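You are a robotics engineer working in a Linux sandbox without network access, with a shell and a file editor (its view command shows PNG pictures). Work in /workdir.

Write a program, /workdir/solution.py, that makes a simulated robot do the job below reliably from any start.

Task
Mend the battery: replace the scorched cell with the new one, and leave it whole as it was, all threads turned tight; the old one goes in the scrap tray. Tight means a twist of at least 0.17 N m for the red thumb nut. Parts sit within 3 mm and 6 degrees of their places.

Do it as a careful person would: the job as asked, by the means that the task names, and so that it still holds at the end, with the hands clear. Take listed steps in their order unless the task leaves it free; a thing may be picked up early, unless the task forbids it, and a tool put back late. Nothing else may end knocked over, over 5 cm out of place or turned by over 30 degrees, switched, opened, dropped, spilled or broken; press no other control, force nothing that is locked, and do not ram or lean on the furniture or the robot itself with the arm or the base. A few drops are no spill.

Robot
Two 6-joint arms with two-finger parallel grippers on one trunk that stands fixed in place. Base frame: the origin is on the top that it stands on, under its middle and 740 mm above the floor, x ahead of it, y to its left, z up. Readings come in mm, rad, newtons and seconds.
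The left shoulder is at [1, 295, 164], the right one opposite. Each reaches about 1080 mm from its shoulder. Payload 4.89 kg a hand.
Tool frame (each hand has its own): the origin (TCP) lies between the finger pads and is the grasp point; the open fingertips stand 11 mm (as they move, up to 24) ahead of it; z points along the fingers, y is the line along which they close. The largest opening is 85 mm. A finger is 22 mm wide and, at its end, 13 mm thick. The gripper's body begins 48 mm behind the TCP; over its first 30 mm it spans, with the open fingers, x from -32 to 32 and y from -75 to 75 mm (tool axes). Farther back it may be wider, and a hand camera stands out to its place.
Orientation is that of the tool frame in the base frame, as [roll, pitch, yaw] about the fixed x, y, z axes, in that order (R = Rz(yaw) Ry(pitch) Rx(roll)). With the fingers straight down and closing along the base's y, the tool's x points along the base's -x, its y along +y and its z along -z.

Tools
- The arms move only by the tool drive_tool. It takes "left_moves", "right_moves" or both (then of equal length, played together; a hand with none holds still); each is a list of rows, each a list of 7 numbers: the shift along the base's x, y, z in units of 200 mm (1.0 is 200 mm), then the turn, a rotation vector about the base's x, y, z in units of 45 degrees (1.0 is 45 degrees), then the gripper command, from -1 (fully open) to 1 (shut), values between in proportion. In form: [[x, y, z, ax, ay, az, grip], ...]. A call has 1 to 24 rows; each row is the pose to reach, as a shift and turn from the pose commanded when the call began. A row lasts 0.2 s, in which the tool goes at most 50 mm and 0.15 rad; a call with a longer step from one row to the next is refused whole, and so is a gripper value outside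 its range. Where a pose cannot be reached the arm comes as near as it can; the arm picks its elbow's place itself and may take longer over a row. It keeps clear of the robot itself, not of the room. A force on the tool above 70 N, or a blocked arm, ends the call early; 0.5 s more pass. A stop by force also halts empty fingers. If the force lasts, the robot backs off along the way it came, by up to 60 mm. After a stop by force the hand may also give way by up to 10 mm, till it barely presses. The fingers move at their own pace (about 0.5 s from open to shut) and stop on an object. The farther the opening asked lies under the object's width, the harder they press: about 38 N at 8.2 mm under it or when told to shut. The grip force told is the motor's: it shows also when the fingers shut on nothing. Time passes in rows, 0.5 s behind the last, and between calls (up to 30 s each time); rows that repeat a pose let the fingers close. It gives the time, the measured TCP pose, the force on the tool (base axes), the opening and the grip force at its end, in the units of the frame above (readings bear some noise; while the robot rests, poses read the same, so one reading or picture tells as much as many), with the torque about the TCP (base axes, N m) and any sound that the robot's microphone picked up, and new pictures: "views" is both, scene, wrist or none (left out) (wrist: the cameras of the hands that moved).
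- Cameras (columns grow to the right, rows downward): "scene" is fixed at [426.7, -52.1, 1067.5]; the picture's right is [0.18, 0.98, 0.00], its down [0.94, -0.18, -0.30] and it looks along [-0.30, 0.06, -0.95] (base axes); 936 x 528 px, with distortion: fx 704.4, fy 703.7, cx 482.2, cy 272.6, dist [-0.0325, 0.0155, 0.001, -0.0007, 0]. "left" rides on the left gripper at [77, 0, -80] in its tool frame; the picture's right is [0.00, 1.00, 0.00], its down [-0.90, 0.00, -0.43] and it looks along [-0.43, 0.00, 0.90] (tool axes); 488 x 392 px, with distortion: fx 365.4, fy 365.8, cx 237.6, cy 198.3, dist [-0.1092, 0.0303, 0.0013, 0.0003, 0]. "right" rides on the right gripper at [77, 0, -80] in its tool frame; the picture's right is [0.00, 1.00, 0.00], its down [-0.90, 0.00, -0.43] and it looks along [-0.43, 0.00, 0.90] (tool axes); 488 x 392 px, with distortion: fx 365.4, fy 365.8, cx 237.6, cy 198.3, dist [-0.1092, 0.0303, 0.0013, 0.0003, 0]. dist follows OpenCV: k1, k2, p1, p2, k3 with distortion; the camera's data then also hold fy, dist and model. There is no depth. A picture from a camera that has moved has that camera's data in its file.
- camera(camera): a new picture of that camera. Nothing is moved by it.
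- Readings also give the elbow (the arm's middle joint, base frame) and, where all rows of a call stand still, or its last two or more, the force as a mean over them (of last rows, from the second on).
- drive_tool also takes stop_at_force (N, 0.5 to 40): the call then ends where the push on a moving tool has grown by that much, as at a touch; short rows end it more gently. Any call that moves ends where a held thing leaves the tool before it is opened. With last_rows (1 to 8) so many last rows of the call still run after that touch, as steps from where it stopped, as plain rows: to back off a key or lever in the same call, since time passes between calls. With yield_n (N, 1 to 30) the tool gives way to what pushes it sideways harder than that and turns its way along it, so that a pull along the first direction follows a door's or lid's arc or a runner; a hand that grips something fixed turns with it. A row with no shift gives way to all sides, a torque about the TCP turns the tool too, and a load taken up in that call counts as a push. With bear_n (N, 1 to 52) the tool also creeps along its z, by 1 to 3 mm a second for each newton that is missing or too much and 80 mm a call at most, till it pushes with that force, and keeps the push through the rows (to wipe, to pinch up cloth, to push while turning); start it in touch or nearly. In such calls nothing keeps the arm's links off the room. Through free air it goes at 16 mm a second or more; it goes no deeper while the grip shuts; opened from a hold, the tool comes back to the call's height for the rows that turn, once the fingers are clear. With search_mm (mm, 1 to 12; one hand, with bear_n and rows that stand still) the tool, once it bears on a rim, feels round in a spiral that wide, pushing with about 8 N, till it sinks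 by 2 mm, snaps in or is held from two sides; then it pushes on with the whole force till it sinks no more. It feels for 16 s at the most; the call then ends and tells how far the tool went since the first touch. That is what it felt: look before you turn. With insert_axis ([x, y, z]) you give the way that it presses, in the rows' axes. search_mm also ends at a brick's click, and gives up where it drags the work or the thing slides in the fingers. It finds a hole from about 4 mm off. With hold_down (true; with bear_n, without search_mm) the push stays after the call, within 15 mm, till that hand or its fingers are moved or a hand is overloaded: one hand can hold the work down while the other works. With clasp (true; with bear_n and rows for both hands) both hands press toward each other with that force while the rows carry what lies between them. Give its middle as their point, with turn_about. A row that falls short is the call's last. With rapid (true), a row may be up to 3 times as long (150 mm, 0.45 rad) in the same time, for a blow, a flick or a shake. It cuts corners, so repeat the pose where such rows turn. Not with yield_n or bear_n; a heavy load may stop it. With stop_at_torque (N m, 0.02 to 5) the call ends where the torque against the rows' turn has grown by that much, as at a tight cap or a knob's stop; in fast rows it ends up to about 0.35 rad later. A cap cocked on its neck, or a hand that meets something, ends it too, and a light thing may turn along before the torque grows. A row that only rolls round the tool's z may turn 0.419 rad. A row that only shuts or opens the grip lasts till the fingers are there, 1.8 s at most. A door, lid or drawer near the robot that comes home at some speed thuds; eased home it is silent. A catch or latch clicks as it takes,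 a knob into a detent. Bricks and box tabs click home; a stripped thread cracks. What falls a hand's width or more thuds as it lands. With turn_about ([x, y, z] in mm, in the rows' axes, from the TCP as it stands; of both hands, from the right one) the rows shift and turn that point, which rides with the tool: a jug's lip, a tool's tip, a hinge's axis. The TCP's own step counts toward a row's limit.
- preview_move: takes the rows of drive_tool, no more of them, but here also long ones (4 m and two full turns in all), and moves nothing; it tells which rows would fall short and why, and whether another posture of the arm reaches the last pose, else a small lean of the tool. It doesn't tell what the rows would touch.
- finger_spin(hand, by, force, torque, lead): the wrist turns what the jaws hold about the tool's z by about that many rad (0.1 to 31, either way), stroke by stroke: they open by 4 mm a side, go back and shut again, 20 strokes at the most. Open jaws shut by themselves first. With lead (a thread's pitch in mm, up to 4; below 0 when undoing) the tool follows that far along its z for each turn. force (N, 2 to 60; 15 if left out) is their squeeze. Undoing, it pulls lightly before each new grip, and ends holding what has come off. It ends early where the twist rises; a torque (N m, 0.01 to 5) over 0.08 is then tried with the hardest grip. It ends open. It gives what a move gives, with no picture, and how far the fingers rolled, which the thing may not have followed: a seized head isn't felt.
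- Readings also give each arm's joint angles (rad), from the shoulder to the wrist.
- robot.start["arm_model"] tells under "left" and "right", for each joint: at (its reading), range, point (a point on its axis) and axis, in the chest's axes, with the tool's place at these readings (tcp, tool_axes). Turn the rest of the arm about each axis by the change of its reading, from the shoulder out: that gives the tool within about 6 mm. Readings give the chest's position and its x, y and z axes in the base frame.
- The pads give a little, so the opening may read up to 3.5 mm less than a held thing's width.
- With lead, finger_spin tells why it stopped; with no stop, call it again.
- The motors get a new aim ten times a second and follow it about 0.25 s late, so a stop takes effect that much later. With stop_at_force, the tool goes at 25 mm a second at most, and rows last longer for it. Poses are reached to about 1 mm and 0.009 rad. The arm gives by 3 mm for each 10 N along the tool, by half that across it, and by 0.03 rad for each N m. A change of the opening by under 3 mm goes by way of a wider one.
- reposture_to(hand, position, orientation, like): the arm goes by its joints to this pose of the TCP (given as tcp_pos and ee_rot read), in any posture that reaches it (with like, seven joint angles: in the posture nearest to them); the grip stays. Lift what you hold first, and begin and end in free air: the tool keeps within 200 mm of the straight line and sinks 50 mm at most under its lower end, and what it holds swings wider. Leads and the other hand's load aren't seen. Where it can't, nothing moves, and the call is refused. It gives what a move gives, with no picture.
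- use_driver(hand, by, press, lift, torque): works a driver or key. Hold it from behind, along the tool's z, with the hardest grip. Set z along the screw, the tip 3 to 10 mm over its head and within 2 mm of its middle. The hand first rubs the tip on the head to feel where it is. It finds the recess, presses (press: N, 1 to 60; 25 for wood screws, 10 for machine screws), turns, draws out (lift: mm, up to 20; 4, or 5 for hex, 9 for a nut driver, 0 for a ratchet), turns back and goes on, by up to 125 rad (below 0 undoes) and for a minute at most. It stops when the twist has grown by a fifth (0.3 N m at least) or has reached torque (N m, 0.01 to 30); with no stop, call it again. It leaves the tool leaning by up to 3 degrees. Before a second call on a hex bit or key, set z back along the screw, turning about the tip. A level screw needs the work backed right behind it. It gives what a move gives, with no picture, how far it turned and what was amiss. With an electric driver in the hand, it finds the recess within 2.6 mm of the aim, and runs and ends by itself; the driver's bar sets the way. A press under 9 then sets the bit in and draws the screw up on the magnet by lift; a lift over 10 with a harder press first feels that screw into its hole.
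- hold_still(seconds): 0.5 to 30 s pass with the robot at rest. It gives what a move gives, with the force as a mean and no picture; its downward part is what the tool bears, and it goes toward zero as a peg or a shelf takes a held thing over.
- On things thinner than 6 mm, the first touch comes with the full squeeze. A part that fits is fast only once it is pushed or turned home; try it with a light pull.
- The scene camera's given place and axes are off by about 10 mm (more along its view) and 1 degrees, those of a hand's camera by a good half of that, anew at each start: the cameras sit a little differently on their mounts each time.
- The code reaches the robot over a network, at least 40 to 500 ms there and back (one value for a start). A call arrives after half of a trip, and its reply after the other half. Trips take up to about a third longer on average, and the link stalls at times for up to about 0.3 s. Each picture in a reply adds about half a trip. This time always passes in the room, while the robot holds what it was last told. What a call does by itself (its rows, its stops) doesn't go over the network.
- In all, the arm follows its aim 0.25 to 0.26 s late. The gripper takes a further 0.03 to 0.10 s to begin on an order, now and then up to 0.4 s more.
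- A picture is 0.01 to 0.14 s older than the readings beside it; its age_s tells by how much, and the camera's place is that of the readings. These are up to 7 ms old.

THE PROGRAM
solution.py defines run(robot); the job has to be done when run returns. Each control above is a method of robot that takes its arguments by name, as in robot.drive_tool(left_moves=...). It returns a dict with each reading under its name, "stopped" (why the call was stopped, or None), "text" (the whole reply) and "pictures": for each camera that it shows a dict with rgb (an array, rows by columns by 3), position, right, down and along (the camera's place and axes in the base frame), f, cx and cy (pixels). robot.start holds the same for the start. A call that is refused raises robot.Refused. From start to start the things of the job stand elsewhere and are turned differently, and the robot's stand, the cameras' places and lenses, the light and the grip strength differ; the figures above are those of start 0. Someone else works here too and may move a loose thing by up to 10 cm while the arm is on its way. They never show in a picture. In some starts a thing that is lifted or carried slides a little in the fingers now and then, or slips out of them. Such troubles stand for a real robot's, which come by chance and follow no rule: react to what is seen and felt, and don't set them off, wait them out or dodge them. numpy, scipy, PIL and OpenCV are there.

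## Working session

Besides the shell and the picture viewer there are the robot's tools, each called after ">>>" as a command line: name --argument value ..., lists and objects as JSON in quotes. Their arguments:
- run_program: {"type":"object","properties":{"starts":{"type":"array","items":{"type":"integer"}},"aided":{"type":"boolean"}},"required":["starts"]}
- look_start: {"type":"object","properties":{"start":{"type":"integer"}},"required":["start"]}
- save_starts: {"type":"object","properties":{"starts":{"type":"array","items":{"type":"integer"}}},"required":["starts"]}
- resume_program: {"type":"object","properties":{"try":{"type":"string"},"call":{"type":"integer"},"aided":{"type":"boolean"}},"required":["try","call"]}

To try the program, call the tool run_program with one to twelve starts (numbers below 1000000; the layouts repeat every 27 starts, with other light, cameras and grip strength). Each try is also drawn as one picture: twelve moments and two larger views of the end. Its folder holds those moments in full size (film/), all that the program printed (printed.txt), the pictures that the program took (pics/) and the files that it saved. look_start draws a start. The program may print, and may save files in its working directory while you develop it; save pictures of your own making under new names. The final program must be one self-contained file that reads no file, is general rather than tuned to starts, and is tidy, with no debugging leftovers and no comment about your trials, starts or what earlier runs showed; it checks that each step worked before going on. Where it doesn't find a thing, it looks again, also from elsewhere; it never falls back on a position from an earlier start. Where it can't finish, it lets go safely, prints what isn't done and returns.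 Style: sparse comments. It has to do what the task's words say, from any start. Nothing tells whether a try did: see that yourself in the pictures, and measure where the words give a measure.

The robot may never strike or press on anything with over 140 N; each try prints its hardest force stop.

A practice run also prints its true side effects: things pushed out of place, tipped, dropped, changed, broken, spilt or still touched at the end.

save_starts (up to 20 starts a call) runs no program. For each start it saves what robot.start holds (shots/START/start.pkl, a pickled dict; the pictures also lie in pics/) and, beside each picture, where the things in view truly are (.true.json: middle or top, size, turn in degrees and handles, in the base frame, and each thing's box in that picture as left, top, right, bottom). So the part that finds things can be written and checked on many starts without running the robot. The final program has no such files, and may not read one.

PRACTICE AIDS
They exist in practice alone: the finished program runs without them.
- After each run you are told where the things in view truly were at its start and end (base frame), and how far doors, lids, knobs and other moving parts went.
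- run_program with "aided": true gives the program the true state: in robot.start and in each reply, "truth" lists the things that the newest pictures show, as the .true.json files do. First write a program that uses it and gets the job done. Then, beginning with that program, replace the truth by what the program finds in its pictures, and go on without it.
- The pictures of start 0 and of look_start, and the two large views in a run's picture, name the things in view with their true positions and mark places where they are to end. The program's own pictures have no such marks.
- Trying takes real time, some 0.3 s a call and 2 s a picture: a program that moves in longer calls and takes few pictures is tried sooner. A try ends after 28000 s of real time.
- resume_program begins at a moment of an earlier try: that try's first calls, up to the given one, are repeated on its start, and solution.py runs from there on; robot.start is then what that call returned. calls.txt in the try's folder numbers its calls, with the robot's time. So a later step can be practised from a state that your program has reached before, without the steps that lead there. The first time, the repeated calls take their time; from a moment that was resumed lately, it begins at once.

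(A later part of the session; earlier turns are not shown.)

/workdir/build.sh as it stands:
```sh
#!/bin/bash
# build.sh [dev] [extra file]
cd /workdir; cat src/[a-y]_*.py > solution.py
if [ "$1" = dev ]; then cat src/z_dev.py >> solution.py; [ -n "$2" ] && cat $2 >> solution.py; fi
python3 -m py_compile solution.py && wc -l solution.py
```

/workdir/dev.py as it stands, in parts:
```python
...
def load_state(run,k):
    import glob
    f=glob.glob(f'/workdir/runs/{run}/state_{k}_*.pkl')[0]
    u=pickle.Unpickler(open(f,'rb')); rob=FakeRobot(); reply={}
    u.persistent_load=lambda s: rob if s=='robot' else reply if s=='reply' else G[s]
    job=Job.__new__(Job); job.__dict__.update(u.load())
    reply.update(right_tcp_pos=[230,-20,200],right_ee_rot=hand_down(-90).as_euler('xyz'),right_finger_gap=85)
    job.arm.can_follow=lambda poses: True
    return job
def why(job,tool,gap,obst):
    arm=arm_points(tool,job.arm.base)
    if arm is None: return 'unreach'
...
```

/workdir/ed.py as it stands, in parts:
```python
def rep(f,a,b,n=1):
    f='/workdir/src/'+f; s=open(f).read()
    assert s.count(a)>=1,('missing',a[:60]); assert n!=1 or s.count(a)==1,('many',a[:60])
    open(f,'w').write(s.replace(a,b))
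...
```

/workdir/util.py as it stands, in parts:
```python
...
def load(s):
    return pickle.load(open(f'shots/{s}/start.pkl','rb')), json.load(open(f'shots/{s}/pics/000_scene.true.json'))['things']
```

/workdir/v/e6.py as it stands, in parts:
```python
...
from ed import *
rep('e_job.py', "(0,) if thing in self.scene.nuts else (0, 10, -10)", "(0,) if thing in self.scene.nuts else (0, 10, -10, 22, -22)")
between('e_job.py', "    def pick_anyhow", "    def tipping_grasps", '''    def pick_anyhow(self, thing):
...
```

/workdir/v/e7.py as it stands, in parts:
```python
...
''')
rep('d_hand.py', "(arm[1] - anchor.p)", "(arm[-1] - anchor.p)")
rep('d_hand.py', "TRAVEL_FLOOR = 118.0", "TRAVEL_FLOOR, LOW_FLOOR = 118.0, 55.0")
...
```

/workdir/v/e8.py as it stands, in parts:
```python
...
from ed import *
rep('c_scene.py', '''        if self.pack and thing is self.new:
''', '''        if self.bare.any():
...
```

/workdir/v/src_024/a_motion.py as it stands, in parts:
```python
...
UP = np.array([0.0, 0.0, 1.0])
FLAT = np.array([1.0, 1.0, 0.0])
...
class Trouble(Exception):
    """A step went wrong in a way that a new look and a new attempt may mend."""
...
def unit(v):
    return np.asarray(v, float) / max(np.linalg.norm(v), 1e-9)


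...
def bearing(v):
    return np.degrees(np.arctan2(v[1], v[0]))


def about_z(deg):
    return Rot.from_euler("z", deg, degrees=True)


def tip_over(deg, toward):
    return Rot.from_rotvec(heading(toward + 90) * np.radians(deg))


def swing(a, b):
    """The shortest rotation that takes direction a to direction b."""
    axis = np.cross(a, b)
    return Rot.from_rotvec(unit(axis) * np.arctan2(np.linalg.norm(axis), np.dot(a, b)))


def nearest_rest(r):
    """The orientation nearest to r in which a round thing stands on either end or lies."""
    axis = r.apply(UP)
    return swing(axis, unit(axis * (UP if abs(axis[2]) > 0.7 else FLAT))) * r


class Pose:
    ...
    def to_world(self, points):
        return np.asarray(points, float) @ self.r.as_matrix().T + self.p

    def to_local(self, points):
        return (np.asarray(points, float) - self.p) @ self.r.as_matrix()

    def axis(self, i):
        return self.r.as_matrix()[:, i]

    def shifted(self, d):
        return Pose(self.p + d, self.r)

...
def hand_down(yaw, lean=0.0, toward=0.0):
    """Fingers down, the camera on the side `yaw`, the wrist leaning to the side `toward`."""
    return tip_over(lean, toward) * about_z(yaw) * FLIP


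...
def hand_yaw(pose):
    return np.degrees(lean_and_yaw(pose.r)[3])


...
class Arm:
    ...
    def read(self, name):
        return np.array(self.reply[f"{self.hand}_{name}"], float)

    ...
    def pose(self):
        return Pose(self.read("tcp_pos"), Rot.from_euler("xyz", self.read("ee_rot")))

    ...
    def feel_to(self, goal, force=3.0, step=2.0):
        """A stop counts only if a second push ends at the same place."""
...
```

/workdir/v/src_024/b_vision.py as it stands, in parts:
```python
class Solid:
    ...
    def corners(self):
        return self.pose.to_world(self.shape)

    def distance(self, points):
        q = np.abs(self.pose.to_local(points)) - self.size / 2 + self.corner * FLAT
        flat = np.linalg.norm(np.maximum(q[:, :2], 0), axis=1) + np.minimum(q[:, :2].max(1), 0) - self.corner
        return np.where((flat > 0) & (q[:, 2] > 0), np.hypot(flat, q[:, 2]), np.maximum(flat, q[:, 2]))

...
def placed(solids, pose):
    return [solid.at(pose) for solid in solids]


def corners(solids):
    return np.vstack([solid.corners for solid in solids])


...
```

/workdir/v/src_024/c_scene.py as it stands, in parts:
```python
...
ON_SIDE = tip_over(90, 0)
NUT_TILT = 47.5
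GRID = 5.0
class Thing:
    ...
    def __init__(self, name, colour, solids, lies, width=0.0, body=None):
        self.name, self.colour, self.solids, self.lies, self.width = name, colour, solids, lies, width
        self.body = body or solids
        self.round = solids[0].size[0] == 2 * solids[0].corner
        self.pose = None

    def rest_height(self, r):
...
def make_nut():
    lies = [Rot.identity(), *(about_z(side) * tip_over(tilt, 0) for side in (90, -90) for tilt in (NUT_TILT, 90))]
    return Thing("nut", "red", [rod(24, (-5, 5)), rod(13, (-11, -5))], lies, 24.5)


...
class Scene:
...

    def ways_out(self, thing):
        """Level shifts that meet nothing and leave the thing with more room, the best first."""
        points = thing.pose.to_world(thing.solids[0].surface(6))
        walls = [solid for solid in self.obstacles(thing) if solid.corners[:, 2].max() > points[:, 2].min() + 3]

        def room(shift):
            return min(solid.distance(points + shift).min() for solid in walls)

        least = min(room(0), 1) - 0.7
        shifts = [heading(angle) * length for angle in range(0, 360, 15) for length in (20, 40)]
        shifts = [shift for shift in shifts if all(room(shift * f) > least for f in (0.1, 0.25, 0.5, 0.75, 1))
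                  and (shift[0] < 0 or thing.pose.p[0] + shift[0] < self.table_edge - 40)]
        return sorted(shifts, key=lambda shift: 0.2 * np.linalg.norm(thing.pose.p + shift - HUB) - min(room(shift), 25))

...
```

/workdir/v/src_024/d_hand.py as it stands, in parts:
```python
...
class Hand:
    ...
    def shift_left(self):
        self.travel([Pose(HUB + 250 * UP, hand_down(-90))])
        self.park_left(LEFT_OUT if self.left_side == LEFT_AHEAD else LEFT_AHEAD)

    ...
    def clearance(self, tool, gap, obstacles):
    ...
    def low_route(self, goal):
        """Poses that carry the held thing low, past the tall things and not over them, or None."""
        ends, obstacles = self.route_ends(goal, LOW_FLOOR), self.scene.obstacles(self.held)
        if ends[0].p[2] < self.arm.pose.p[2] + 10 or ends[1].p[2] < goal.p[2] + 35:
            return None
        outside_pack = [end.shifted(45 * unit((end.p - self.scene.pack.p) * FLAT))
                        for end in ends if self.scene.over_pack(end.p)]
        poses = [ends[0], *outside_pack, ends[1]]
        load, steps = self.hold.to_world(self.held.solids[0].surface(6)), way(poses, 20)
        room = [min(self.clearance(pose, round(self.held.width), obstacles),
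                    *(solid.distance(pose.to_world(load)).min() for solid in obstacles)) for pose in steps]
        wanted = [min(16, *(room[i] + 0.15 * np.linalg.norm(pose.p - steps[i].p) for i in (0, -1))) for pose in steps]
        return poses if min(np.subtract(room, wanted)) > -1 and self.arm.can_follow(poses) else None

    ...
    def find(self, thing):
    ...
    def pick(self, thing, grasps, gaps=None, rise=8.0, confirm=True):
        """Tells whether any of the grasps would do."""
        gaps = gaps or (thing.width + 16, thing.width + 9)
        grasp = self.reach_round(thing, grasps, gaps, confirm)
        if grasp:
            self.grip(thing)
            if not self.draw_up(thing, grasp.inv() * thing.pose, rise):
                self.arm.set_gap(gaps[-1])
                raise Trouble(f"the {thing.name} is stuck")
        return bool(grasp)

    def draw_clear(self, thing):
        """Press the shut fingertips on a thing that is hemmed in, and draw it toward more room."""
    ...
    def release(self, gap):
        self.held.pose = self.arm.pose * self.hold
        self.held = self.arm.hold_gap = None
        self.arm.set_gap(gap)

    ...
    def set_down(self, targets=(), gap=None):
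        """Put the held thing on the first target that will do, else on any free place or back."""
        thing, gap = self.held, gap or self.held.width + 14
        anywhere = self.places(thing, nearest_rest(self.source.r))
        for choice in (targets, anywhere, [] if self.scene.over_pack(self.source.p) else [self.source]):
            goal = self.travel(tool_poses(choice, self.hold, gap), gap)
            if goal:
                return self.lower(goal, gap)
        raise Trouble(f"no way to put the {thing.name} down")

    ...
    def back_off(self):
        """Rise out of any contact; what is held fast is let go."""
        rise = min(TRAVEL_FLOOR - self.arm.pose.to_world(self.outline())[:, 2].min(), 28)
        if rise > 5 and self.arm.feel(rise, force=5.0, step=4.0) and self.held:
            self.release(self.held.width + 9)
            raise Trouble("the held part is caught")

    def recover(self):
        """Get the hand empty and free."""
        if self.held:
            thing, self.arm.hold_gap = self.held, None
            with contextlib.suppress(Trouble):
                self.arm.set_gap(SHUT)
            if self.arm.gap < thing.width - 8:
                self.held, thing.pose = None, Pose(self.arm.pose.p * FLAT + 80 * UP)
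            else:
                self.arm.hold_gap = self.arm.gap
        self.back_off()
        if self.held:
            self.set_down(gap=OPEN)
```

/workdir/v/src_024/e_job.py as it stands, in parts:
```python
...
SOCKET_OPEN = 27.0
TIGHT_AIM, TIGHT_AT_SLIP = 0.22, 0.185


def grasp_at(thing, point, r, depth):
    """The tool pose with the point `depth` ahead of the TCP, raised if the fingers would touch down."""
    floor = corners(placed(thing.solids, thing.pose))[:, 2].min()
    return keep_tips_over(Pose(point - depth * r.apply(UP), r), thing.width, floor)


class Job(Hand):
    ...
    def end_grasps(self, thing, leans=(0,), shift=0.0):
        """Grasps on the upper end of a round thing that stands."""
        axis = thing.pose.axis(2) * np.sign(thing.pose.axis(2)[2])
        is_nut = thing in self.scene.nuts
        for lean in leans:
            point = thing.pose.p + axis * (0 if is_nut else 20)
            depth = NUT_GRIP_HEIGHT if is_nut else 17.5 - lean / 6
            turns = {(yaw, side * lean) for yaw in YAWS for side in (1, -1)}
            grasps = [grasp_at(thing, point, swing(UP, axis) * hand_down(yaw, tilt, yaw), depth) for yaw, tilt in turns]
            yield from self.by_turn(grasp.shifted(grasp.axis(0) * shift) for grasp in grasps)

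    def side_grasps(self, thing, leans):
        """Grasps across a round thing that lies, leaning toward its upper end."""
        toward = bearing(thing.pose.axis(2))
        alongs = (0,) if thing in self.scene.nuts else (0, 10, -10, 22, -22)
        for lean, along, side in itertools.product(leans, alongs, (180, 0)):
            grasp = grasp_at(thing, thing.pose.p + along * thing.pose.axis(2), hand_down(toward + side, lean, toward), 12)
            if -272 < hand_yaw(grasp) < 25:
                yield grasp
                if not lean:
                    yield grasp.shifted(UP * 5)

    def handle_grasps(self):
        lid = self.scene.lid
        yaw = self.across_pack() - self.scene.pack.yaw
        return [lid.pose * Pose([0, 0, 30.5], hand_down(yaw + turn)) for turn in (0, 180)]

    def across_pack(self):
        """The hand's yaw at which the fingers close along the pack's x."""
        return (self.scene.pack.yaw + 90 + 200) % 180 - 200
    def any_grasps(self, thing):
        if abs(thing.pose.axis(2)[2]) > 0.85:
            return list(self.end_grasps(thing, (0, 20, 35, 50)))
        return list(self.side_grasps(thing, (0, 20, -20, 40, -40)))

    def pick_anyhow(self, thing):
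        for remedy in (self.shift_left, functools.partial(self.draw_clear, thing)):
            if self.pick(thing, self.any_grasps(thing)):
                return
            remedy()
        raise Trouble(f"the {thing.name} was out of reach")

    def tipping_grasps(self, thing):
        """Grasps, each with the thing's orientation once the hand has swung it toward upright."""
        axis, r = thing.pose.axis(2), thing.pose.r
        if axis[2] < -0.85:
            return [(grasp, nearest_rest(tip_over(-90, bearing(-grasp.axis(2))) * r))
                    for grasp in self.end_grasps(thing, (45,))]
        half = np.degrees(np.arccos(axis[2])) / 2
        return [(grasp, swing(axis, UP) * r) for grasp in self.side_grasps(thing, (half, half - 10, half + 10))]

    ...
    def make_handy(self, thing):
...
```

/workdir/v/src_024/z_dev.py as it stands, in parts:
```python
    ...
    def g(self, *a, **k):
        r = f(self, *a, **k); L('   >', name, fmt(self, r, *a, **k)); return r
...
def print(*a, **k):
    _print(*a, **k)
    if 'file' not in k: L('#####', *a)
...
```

```bash
cd /workdir && python3 - <<'E'
from ed import rep
rep('c_scene.py','NUT_TILT = 47.5','NUT_TILT = 37.0')
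rep('c_scene.py','''        self.round = solids[0].size[0] == 2 * solids[0].corner
''','''        self.round = solids[0].size[0] == 2 * solids[0].corner
        self.length = np.ptp(corners(solids)[:, 2])
''')
rep('c_scene.py','''    def ways_out(self, thing):''','''    def off_rim(self, thing):
        """The level shift that takes a thing beside the tray out from under its rim."""
        tray = self.tray
        if not tray.pose:
            return np.zeros(3)
        rim, middle = tray.solids[0], tray.pose.to_local(thing.pose.p) * FLAT
        points = tray.pose.to_local(corners(placed(thing.solids, thing.pose))) * FLAT + rim.pose.p
        outward = unit(np.sign(middle) * (np.abs(middle) > rim.size / 2))
        return tray.pose.r.apply(outward) * np.clip(4 - rim.distance(points).min(), 0, 12)

    def ways_out(self, thing):''')
rep('d_hand.py','''                raise Trouble(f"the {thing.name} is stuck")
        return bool(grasp)''','''                raise Trouble(f"the {thing.name} is stuck")
            if (shift := self.scene.off_rim(thing)).any():
                self.arm.feel_to(self.arm.pose.shifted(shift), 4.5)
        return bool(grasp)''')
rep('d_hand.py','self.clearance(pose, round(self.held.width), obstacles)','self.clearance(pose, round(self.arm.gap), obstacles)')
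rep('d_hand.py','gap or self.held.width + 14','gap or round(self.arm.gap) + 14')
rep('d_hand.py','''            self.release(self.held.width + 9)
            raise Trouble("the held part is caught")''','''            self.release(self.arm.gap + 9)
            raise Trouble("the held part is caught")''')
rep('d_hand.py','if self.arm.gap < thing.width - 8:','if self.arm.gap < 7:')
rep('e_job.py','self.release(self.held.width + 9)','self.release(self.arm.gap + 9)')
rep('e_job.py','''    def side_grasps(self, thing, leans):
        """Grasps across a round thing that lies, leaning toward its upper end."""
        toward = bearing(thing.pose.axis(2))
        alongs = (0,) if thing in self.scene.nuts else (0, 10, -10, 22, -22)
        for lean, along, side in itertools.product(leans, alongs, (180, 0)):
            grasp = grasp_at(thing, thing.pose.p + along * thing.pose.axis(2), hand_down(toward + side, lean, toward), 12)
            if -272 < hand_yaw(grasp) < 25:
                yield grasp
                if not lean:
                    yield grasp.shifted(UP * 5)
''','''    def side_grasps(self, thing, line, leans, shifts):
        """Grasps on a round thing that lies. They close across the line, and lean and are shifted along it."""
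        toward = bearing(line)
        for lean, shift, side in itertools.product(leans, shifts, (180, 0)):
            grasp = grasp_at(thing, thing.pose.p + shift * line, hand_down(toward + side, lean, toward), 12)
            if -272 < hand_yaw(grasp) < 25:
                yield grasp
                if not lean:
                    yield grasp.shifted(UP * 5)

    def lengthwise_grasps(self, thing):
        return list(self.side_grasps(thing, unit(np.cross(UP, thing.pose.axis(2))), LEANS, SHORT_SHIFTS))
''')
rep('e_job.py','''        if abs(thing.pose.axis(2)[2]) > 0.85:
            return list(self.end_grasps(thing, (0, 20, 35, 50)))
        return list(self.side_grasps(thing, (0, 20, -20, 40, -40)))

    def pick_anyhow(self, thing):
        for remedy in (self.shift_left, functools.partial(self.draw_clear, thing)):
            if self.pick(thing, self.any_grasps(thing)):
                return
            remedy()
        raise Trouble(f"the {thing.name} was out of reach")
''','''        axis = thing.pose.axis(2)
        if abs(axis[2]) > 0.85:
            return [grasp for shift in (0, 7, -7) for grasp in self.end_grasps(thing, (0, 20, 35, 50), shift)]
        if thing in self.scene.nuts:
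            return list(self.side_grasps(thing, unit(axis * FLAT), LEANS, SHORT_SHIFTS))
        return list(self.side_grasps(thing, axis, LEANS, LONG_SHIFTS))

    def move_by_ends(self, thing):
        """Take a thing that lies by its two ends and put it where there is room. Tells whether that could be done."""
        width, thing.width = thing.width, thing.length
        try:
            picked = abs(thing.pose.axis(2)[2]) < 0.25 and self.pick(thing, self.lengthwise_grasps(thing))
            if picked:
                self.set_down()
            return picked
        finally:
            thing.width = width

    def pick_anyhow(self, thing):
        for remedy in (self.shift_left, functools.partial(self.draw_clear, thing), self.shift_left):
            if self.pick(thing, self.any_grasps(thing)):
                return
            if not self.move_by_ends(thing):
                remedy()
            self.find(thing)
        raise Trouble(f"the {thing.name} was out of reach")
''')
rep('e_job.py','''        return [(grasp, swing(axis, UP) * r) for grasp in self.side_grasps(thing, (half, half - 10, half + 10))]''',
'''        grasps = self.side_grasps(thing, axis, (half, half - 10, half + 10), (0,) if thing in self.scene.nuts else LONG_SHIFTS)
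        return [(grasp, swing(axis, UP) * r) for grasp in grasps]''')
rep('e_job.py','''TIGHT_AIM, TIGHT_AT_SLIP = 0.22, 0.185
''','''TIGHT_AIM, TIGHT_AT_SLIP = 0.22, 0.185
LEANS, SHORT_SHIFTS, LONG_SHIFTS = (0, 20, -20, 40, -40), (0, 6, -6, 10, -10), (0, 10, -10, 22, -22, 32, -32)
''')
E
sed -i 's/Pool(4)/Pool(2)/' v/mc.py; time OMP_NUM_THREADS=1 timeout 570 python3 v/mc.py 160
```

```text
multiprocessing.pool.RemoteTraceback: 
"""
Traceback (most recent call last):
  File "/workdir/v/mc.py", line 40, in one
    thing.width=thing.length; ok=2*feasible(job,thing,job.lengthwise_grasps(thing),thing.width+9)
                ^^^^^^^^^^^^
AttributeError: 'Thing' object has no attribute 'length'
"""

The above exception was the direct cause of the following exception:

Traceback (most recent call last):
  File "/workdir/v/mc.py", line 43, in <module>
    with Pool(2) as p: R=p.map(one,range(int(sys.argv[1])))
                         ~~~~~^^^^^^^^^^^^^^^^^^^^^^^^^^^^^
AttributeError: 'Thing' object has no attribute 'length'

real	0m44.699s
user	1m21.040s
sys	0m0.282s
```

```bash
cd /workdir && python3 - <<'E'
s=open('dev.py').read()
s=s.replace("    job.arm.can_follow=lambda poses: True\n","    job.arm.can_follow=lambda poses: True\n    for t in job.scene.things: t.length=np.ptp(corners(t.solids)[:,2])\n    for t in job.scene.nuts: t.lies=make_nut().lies\n")
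open('dev.py','w').write(s)
E
time OMP_NUM_THREADS=1 timeout 570 python3 v/mc.py 160; python3 -c "
import pickle
for r in pickle.load(open('/workdir/v/mc.pkl','rb')):
    if not r[4]: print(r)"
```

```text
('cell', np.float64(0.0), 'lid') 12 direct 10 lengthwise 2 none 0
('cell', np.float64(0.0), 'new cell') 3 direct 3 lengthwise 0 none 0
('cell', np.float64(0.0), 'nut') 10 direct 10 lengthwise 0 none 0
('cell', np.float64(0.0), 'pack') 29 direct 22 lengthwise 5 none 2
('cell', np.float64(0.0), 'scrap tray') 8 direct 4 lengthwise 2 none 2
('cell', np.float64(0.0), 'stand') 16 direct 16 lengthwise 0 none 0
('cell', np.float64(0.0), 'trunk') 2 direct 0 lengthwise 0 none 2
('nut', np.float64(0.0), 'new cell') 2 direct 1 lengthwise 0 none 1
('nut', np.float64(0.0), 'nut') 3 direct 1 lengthwise 2 none 0
('nut', np.float64(0.0), 'pack') 24 direct 13 lengthwise 4 none 7
('nut', np.float64(0.0), 'stand') 1 direct 0 lengthwise 1 none 0
('nut', np.float64(0.8), 'nut') 2 direct 1 lengthwise 0 none 1
('nut', np.float64(0.8), 'pack') 13 direct 5 lengthwise 0 none 8
('nut', np.float64(0.8), 'scrap tray') 2 direct 1 lengthwise 0 none 1
('nut', np.float64(0.8), 'stand') 4 direct 3 lengthwise 0 none 1
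('nut', np.float64(0.8), 'trunk') 1 direct 0 lengthwise 0 none 1
('nut', np.float64(1.0), 'new cell') 1 direct 1 lengthwise 0 none 0
('nut', np.float64(1.0), 'nut') 1 direct 1 lengthwise 0 none 0
('nut', np.float64(1.0), 'pack') 16 direct 15 lengthwise 0 none 1
('nut', np.float64(1.0), 'scrap tray') 3 direct 2 lengthwise 0 none 1
('nut', np.float64(1.0), 'stand') 5 direct 5 lengthwise 0 none 0
('nut', np.float64(1.0), 'trunk') 2 direct 0 lengthwise 0 none 2
total 0.8125
(0, True, np.float64(0.0), 'new cell', 0, array([174.,  35.,  12.]))
(5, False, np.float64(0.0), 'scrap tray', 0, array([135.,  79.,   9.]))
(8, True, np.float64(0.0), 'pack', 0, array([190., -13.,  18.]))
(11, True, np.float64(0.8), 'nut', 0, array([177.,  65.,  19.]))
(15, True, np.float64(0.8), 'pack', 0, array([ 217., -111.,   13.]))
(20, True, np.float64(0.8), 'pack', 0, array([ 193., -109.,   19.]))
(23, True, np.float64(1.0), 'trunk', 0, array([58.,  8., 11.]))
(28, True, np.float64(0.8), 'stand', 0, array([249., 129.,  13.]))
(38, False, np.float64(0.0), 'pack', 0, array([173.,  -8.,  15.]))
(43, True, np.float64(1.0), 'scrap tray', 0, array([74., 86.,  5.]))
(47, True, np.float64(1.0), 'trunk', 0, array([43., 41., 11.]))
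(57, False, np.float64(0.0), 'scrap tray', 0, array([62., 65.,  9.]))
(68, True, np.float64(0.0), 'pack', 0, array([157.,  31.,  12.]))
(76, True, np.float64(0.8), 'pack', 0, array([  39., -237.,   13.]))
(79, True, np.float64(0.8), 'pack', 0, array([86.,  7., 19.]))
(91, True, np.float64(0.8), 'pack', 0, array([215., -48.,  13.]))
(97, False, np.float64(0.0), 'trunk', 0, array([ 70., -35.,  15.]))
(107, True, np.float64(0.8), 'trunk', 0, array([60., -2., 13.]))
(108, True, np.float64(0.0), 'pack', 0, array([194., -39.,  18.]))
(120, True, np.float64(0.0), 'pack', 0, array([112.,   6.,  18.]))
(123, True, np.float64(1.0), 'pack', 0, array([ 121., -167.,   11.]))
(124, True, np.float64(0.8), 'pack', 0, array([216., -35.,  13.]))
(125, False, np.float64(0.0), 'pack', 0, array([93., 53.,  9.]))
(126, False, np.float64(0.0), 'trunk', 0, array([48., 40.,  9.]))
(128, True, np.float64(0.8), 'scrap tray', 0, array([ 86., 200.,  13.]))
(132, True, np.float64(0.8), 'pack', 0, array([128., 130.,  13.]))
(135, True, np.float64(0.8), 'pack', 0, array([214., -41.,  13.]))
(136, True, np.float64(0.0), 'pack', 0, array([ 166., -186.,   12.]))
(147, True, np.float64(0.0), 'pack', 0, array([115., -18.,  12.]))
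(156, True, np.float64(0.0), 'pack', 0, array([  39., -241.,   12.]))
real	2m36.197s
user	4m47.912s
sys	0m0.336s
```

```bash
cd /workdir && diff -r v/src_024 src | grep -c '^[<>]' && grep -n "move_by_ends\|off_rim\|NUT_TILT =" src/*.py && grep -n "draw_clear" -B22 runs/024_start34/log.txt | sed -n 1,30p | cut -c1-200
```

```text
69
src/c_scene.py:17:NUT_TILT = 37.0
src/c_scene.py:140:    def off_rim(self, thing):
src/d_hand.py:245:            if (shift := self.scene.off_rim(thing)).any():
src/e_job.py:68:    def move_by_ends(self, thing):
src/e_job.py:83:            if not self.move_by_ends(thing):
381- 615.1 371 preview right hand would fall short: row 12, 13, 14, 15, 16, 17, 18 (row 12: the arm would meet the other arm; short by 25.0 mm and 0.0 rad; no clear posture reaches the last pose from 
382- 615.1 372 preview right hand would fall short: row 6, 7, 8, 9, 10, 11, 12 (row 6: the arm would meet the other arm; short by 7.0 mm and 0.227 rad; no clear posture reaches the last pose from here
383- 615.1 373 preview right hand would fall short: row 9, 10, 11, 12, 13, 14, 15, 16, 17, 18 (row 9: the arm would meet the other arm; short by 3.0 mm and 0.087 rad; no clear posture reaches the last
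384- 615.1 374 preview right hand would fall short: row 12, 13, 14, 15, 16, 17, 18 (row 12: the arm would meet the other arm; short by 36.0 mm and 0.0 rad; no clear posture reaches the last pose from 
385- 615.1 375 preview right hand would fall short: row 6, 7, 8, 9, 10, 11, 12 (row 6: the arm would meet the other arm; short by 6.0 mm and 0.908 rad; no clear posture reaches the last pose from here
386- 615.1 376 preview right hand would fall short: row 9, 10, 11, 12, 13, 14, 15, 16, 17, 18 (row 9: the arm would meet the other arm; short by 3.0 mm and 0.506 rad; no clear posture reaches the last
387- 615.1 377 preview right hand would fall short: row 12, 13, 14, 15, 16, 17, 18 (row 12: the arm would meet the other arm; short by 37.0 mm and 0.0 rad; no clear posture reaches the last pose from 
388- 615.1 378 preview right hand would fall short: row 6, 7, 8, 9, 10, 11, 12 (row 6: the arm would meet the other arm; short by 5.0 mm and 0.105 rad; no clear posture reaches the last pose from here
389- 615.1 379 preview right hand would fall short: row 10, 11, 12, 13, 14, 15, 16, 17, 18 (row 10: the arm would meet the other arm; short by 7.0 mm and 0.0 rad; no clear posture reaches the last pos
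390- 615.1 380 preview right hand would fall short: row 12, 13, 14, 15, 16, 17, 18 (row 12: the arm would meet the other arm; short by 14.0 mm and 0.0 rad; no clear posture reaches the last pose from 
391- 615.1 381 preview right hand would fall short: row 6, 7, 8, 9, 10, 11, 12 (row 6: the arm would meet the other arm; short by 4.0 mm and 0.401 rad; no clear posture reaches the last pose from here
392- 615.1 382 preview right hand would fall short: row 10, 11, 12, 13, 14, 15, 16, 17, 18 (row 10: the arm would meet the other arm; short by 6.0 mm and 0.0 rad; no clear posture reaches the last pos
393- 615.1 383 preview right hand would fall short: row 12, 13, 14, 15, 16, 17, 18 (row 12: the arm would meet the other arm; short by 14.0 mm and 0.0 rad; no clear posture reaches the last pose from 
394- 615.1 384 preview right hand would fall short: row 9, 10, 11, 12 (row 9: the arm would meet the other arm; short by 28.0 mm and 0.0 rad; no clear posture reaches the last pose from here; it does 
395- 615.1 385 preview right hand would fall short: row 15, 16, 17, 18 (row 15: the arm would meet the other arm; short by 25.0 mm and 0.0 rad; no clear posture reaches the last pose from here; it doe
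396- 615.1 386 preview right hand would fall short: row 15, 16, 17, 18 (row 15: the arm would meet the other arm; short by 27.0 mm and 0.0 rad; no clear posture reaches the last pose from here; it doe
397- 615.1 387 preview right hand would fall short: row 9, 10, 11, 12 (row 9: the arm would meet the other arm; short by 23.0 mm and 0.0 rad; no clear posture reaches the last pose from here; it does 
398- 615.1 388 preview right hand would fall short: row 15, 16, 17, 18 (row 15: the arm would meet the other arm; short by 24.0 mm and 0.0 rad; no clear posture reaches the last pose from here; it doe
399- 615.1 389 preview right hand would fall short: row 15, 16, 17, 18 (row 15: the arm would meet the other arm; short by 23.0 mm and 0.0 rad; no clear posture reaches the last pose from here; it doe
400- 650.0 395 r drive  [229.9 -20.2 249.9] yaw -90 lean 0.1 gap 84.7 F [ 0.  -0.5  0.5] Tz 0.02 
401- 651.2 396 l hold_ {'seconds': 0.5} [549.7 148.6 419.1] yaw -175 lean 0.1 gap 85.1 F [ 0.1 -0.2  0.6] Tz 0.01 
402- 656.9 397 l drive  [495.3 771.5 420.1] yaw -107 lean 0.6 gap 85.1 F [ 0.  -0.4 -0.1] Tz -0.02 
403: 656.9    > draw_clear ('new cell', '[141.2 107.5  12.4] z[0.86 0.51 0.  ] yaw 56')
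--
408- 669.7 402 r drive  [140.2 106.8 145.7] yaw -210 lean 0.4 gap 84.7 F [-0.2  0.4 -0.1] Tz 0.01 
409- 669.7 403 r camer {'camera': 'right'} [140.2 106.8 145.7] yaw -210 lean 0.4 gap 84.7 F [-0.2  0.4 -0.1] Tz 0.01 
410- 669.7    > sight ('new cell', ('0.74', '[141.4 105.6   9. ] z[0.84 0.55 0.  ] yaw 56'))
411- 669.7    > locate ('new cell', False, '[141.4 105.6   9. ] z[0.84 0.55 0.  ] yaw 56', 'TRUE', [([140.0, 108.0, 9.0], 120.0, 90)])
412- 673.9 405 r drive  [141.1 105.7 145.1] yaw -150 lean 0.1 gap 84.7 F [ 1.   0.9 -0.4] Tz -0.03 
413- 673.9 406 r camer {'camera': 'right'} [141.1 105.7 145.1] yaw -150 lean 0.1 gap 84.7 F [ 1.   0.9 -0.4] Tz -0.03 
```

```bash
cd /workdir && cat > v/hemtest.py <<'E'
DEV_TIME = 1300
def _forced(leans, shifts, f):
    global LEANS, SHORT_SHIFTS, LONG_SHIFTS
    keep = LEANS, SHORT_SHIFTS, LONG_SHIFTS
    LEANS, SHORT_SHIFTS, LONG_SHIFTS = leans, shifts, shifts
    try: return f()
    finally: LEANS, SHORT_SHIFTS, LONG_SHIFTS = keep
def beside(self, thing, owner):
    """put the lying thing down by its ends, hard against a wall"""
    self.find(thing)
    width, thing.width = thing.width, thing.length
    try:
        if not _forced((0,), (10, -10), lambda: self.pick(thing, self.lengthwise_grasps(thing))): print('NO lengthwise grasp'); return
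        now = self.arm.pose * self.hold; r0 = width / 2; targets = []
        frame, half, z = (self.scene.pack, (50, 74), 6) if owner is None else (owner.pose, (50, 65), 0)
        for k, s in itertools.product((0, 1), (1, -1)):
            for along, flip in itertools.product((0, 15, -15), (0, 180)):
                p = np.zeros(3); p[k] = s * (half[k] + r0 + 1.0); p[1 - k] = along
                r = about_z(bearing(frame.axis(1 - k)) + flip - bearing(now.axis(2))) * nearest_rest(now.r)
                targets.append(Pose(frame.to_world(p) * FLAT + UP * (z + r0), r))
        self.set_down(sorted(targets, key=lambda t: -t.p[0]), gap=round(self.arm.gap) + 9); print('PUT', thing.name, thing.pose.p)
    finally: thing.width = width
def free_it(self, thing, again):
    self.find(thing); self.pick_anyhow(thing); self.set_down(); self.find(thing)
def lay(self, thing, again):
    self.find(thing)
    if abs(thing.pose.axis(2)[2]) < 0.3: return
    plan = self.plan(thing, ((g, functools.partial(self.places, thing, nearest_rest(tip_over(-90, bearing(-g.axis(2))) * thing.pose.r))) for g in self.end_grasps(thing, (45,))))
    self.pick(thing, [plan[0]]); self.set_down([plan[1]])
def odd(self, thing, leans, shifts, ends, again):
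    self.find(thing)
    if ends: print('ENDS', _forced(leans, shifts, lambda: self.move_by_ends(thing)))
    elif _forced(leans, shifts, lambda: self.pick(thing, self.any_grasps(thing))): self.set_down(); print('ACROSS ok')
_steps = Job.steps
def steps(self):
    s = _steps(self); sc = self.scene; P = functools.partial; nut, new = sc.nuts[0], sc.new
    return [s[0], ('tray', lambda a: (self.shift_left(), self.find(sc.tray))), ('lay', P(lay, self, new)),
            ('by tray', lambda a: beside(self, new, sc.tray)), ('free', P(free_it, self, new)),
            ('by pack', lambda a: beside(self, new, None)), ('handy', lambda a: self.make_handy(new)), s[2], ('lay', P(lay, self, nut)),
            ('across', P(odd, self, nut, (40, -40), (10, -10), False)), ('lay', P(lay, self, nut)), ('ends', P(odd, self, nut, (40, -40), (6, -6), True)),
            ('lay', P(lay, self, nut)), ('by pack', lambda a: beside(self, nut, None)), ('handy', lambda a: self.make_handy(nut))]
Job.steps = steps
E
./build.sh dev v/hemtest.py
```

```text
1731 solution.py
```

>>> run_program --starts '[29,34,45]' --aided true

```text
start 29: the program ran to its end; ended at 1047 s after 595 calls; force stops 0; side effects: none; picture: runs/025_start29/film.png
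truly, at the start (base frame, mm): green cell middle [154.0, -128.0, 45.0], turned 90.0 degrees; green cell middle [154.0, -104.0, 45.0], turned 90.0 degrees; green cell middle [154.0, -80.0, 45.0], turned 90.0 degrees; green cell middle [154.0, -56.0, 45.0], turned 90.0 degrees; new cell middle [154.0, 53.0, 9.0], turned 1.0 degrees; orange pack lid middle [130.0, -80.0, 91.0], turned 90.0 degrees; red thumb nut middle [130.0, -120.0, 92.0], turned 90.0 degrees; red thumb nut middle [130.0, -40.0, 92.0], turned 90.0 degrees; scorched cell middle [154.0, -32.0, 45.0], turned 90.0 degrees; scrap tray top [30.0, 169.0, 4.0], turned 110.0 degrees
truly, at the end (base frame, mm): green cell middle [153.0, -129.0, 45.0], turned 90.0 degrees; green cell middle [153.0, -105.0, 45.0], turned 90.0 degrees; green cell middle [153.0, -81.0, 45.0], turned 90.0 degrees; new cell middle [195.0, 45.0, 33.0], turned 103.0 degrees; orange pack lid middle [129.0, -81.0, 91.0], turned 90.0 degrees; red thumb nut middle [236.0, 14.0, 8.0], turned -106.0 degrees; scorched cell middle [153.0, -32.0, 45.0], turned 90.0 degrees; scrap tray top [30.0, 169.0, 4.0], turned 110.0 degrees; cell holder middle [129.0, -81.0, 54.0], turned 90.0 degrees; scrap tray middle [30.0, 169.0, 15.0], turned 110.0 degrees; battery pack leaflet middle [-195.0, -117.0, 133.0], turned 99.0 degrees
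Done: find the pack.
Done: tray.
Done: lay.
NO lengthwise grasp
Done: by tray.
Done: free.
PUT new cell [189.6 -94.7  16.2]
Done: by pack.
Trouble: the new cell is not where it was.
Done: handy.
Done: take the first nut off.
Done: lay.
ACROSS ok
Done: across.
Done: lay.
ENDS True
Done: ends.
Done: lay.
PUT nut [192.5 -95.8  17.7]
Done: by pack.
Trouble: the nut is not where it was.
Done: handy.

start 34: the program crashed; ended at 1304 s after 780 calls; force stops 0; side effects: bp nut0 is still touched; picture: runs/025_start34/film.png
truly, at the start (base frame, mm): green cell middle [154.0, -128.0, 45.0], turned 90.0 degrees; green cell middle [154.0, -104.0, 45.0], turned 90.0 degrees; green cell middle [154.0, -80.0, 45.0], turned 90.0 degrees; green cell middle [154.0, -56.0, 45.0], turned 90.0 degrees; new cell middle [238.0, -108.0, 9.0], turned 86.0 degrees; green cell middle [106.0, -56.0, 45.0], turned 90.0 degrees; green cell middle [106.0, -32.0, 45.0], turned 90.0 degrees; orange pack lid middle [130.0, -80.0, 91.0], turned 90.0 degrees; red thumb nut middle [130.0, -120.0, 92.0], turned 90.0 degrees; red thumb nut middle [130.0, -40.0, 92.0], turned 90.0 degrees; scorched cell middle [154.0, -32.0, 45.0], turned 90.0 degrees
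truly, at the end (base frame, mm): green cell middle [154.0, -128.0, 45.0], turned 90.0 degrees; green cell middle [154.0, -104.0, 45.0], turned 91.0 degrees; green cell middle [154.0, -80.0, 45.0], turned 90.0 degrees; green cell middle [154.0, -55.0, 45.0], turned 91.0 degrees; new cell middle [145.0, 70.0, 33.0], turned -156.0 degrees; green cell middle [105.0, -56.0, 45.0], turned 91.0 degrees; green cell middle [105.0, -32.0, 45.0], turned 91.0 degrees; orange pack lid middle [130.0, -80.0, 91.0], turned 91.0 degrees; red thumb nut middle [235.0, -140.0, 12.0], turned -3.0 degrees; red thumb nut middle [129.0, -40.0, 92.0], turned 91.0 degrees; scorched cell middle [153.0, -31.0, 45.0], turned 91.0 degrees; cell holder middle [130.0, -80.0, 54.0], turned 91.0 degrees; scrap tray middle [106.0, 175.0, 15.0], turned 118.0 degrees; battery pack leaflet middle [-197.0, -156.0, 133.0], turned 84.0 degrees
Done: find the pack.
Done: tray.
Done: lay.
NO lengthwise grasp
Done: by tray.
Done: free.
PUT new cell [190.6 -94.3  15.2]
Done: by pack.
Trouble: the new cell is not where it was.
Done: handy.
Done: take the first nut off.
Done: lay.
ACROSS ok
Done: across.
Done: lay.
ENDS False
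Done: ends.
Done: lay.
PUT nut [194.1 -95.   17.9]
Done: by pack.
Trouble: the nut was out of reach.
Trouble: the nut was out of reach.
Trouble: the nut was out of reach.
dev time budget

start 45: the program ran to its end; ended at 739 s after 471 calls; force stops 0; side effects: none; picture: runs/025_start45/film.png
truly, at the start (base frame, mm): green cell middle [154.0, -28.0, 45.0], turned 90.0 degrees; green cell middle [154.0, -4.0, 45.0], turned 90.0 degrees; green cell middle [154.0, 20.0, 45.0], turned 90.0 degrees; green cell middle [154.0, 44.0, 45.0], turned 90.0 degrees; new cell middle [175.0, 153.0, 9.0], turned 2.0 degrees; green cell middle [106.0, -28.0, 45.0], turned 90.0 degrees; orange pack lid middle [130.0, 20.0, 91.0], turned 90.0 degrees; red thumb nut middle [130.0, -20.0, 92.0], turned 90.0 degrees; red thumb nut middle [130.0, 60.0, 92.0], turned 90.0 degrees; scorched cell middle [154.0, 68.0, 45.0], turned 90.0 degrees; scrap tray top [73.0, 221.0, 4.0], turned 87.0 degrees; green sample tube middle [245.0, 563.0, 42.0], turned 90.0 degrees; cell holder middle [130.0, 20.0, 54.0], turned 90.0 degrees
truly, at the end (base frame, mm): green cell middle [154.0, -29.0, 45.0], turned 90.0 degrees; green cell middle [154.0, 20.0, 45.0], turned 91.0 degrees; green cell middle [154.0, 44.0, 45.0], turned 91.0 degrees; new cell middle [165.0, -120.0, 33.0], turned 51.0 degrees; green cell middle [106.0, -29.0, 45.0], turned 90.0 degrees; green cell middle [106.0, -5.0, 45.0], turned 90.0 degrees; orange pack lid middle [130.0, 20.0, 91.0], turned 91.0 degrees; red thumb nut middle [205.0, -109.0, 8.0], turned -39.0 degrees; scorched cell middle [153.0, 68.0, 45.0], turned 91.0 degrees; scrap tray top [73.0, 221.0, 4.0], turned 87.0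 degrees; cell holder middle [130.0, 20.0, 54.0], turned 91.0 degrees; scrap tray middle [73.0, 221.0, 15.0], turned 87.0 degrees; battery pack leaflet middle [-173.0, 60.0, 133.0], turned 93.0 degrees
Done: find the pack.
Done: tray.
Done: lay.
NO lengthwise grasp
Done: by tray.
Done: free.
PUT new cell [189.5   4.8  15.9]
Done: by pack.
Trouble: the new cell is not where it was.
Done: handy.
Done: take the first nut off.
Done: lay.
ACROSS ok
Done: across.
Done: lay.
ENDS True
Done: ends.
Done: lay.
PUT nut [ 205.  -114.7   10.8]
Done: by pack.
Done: handy.
```

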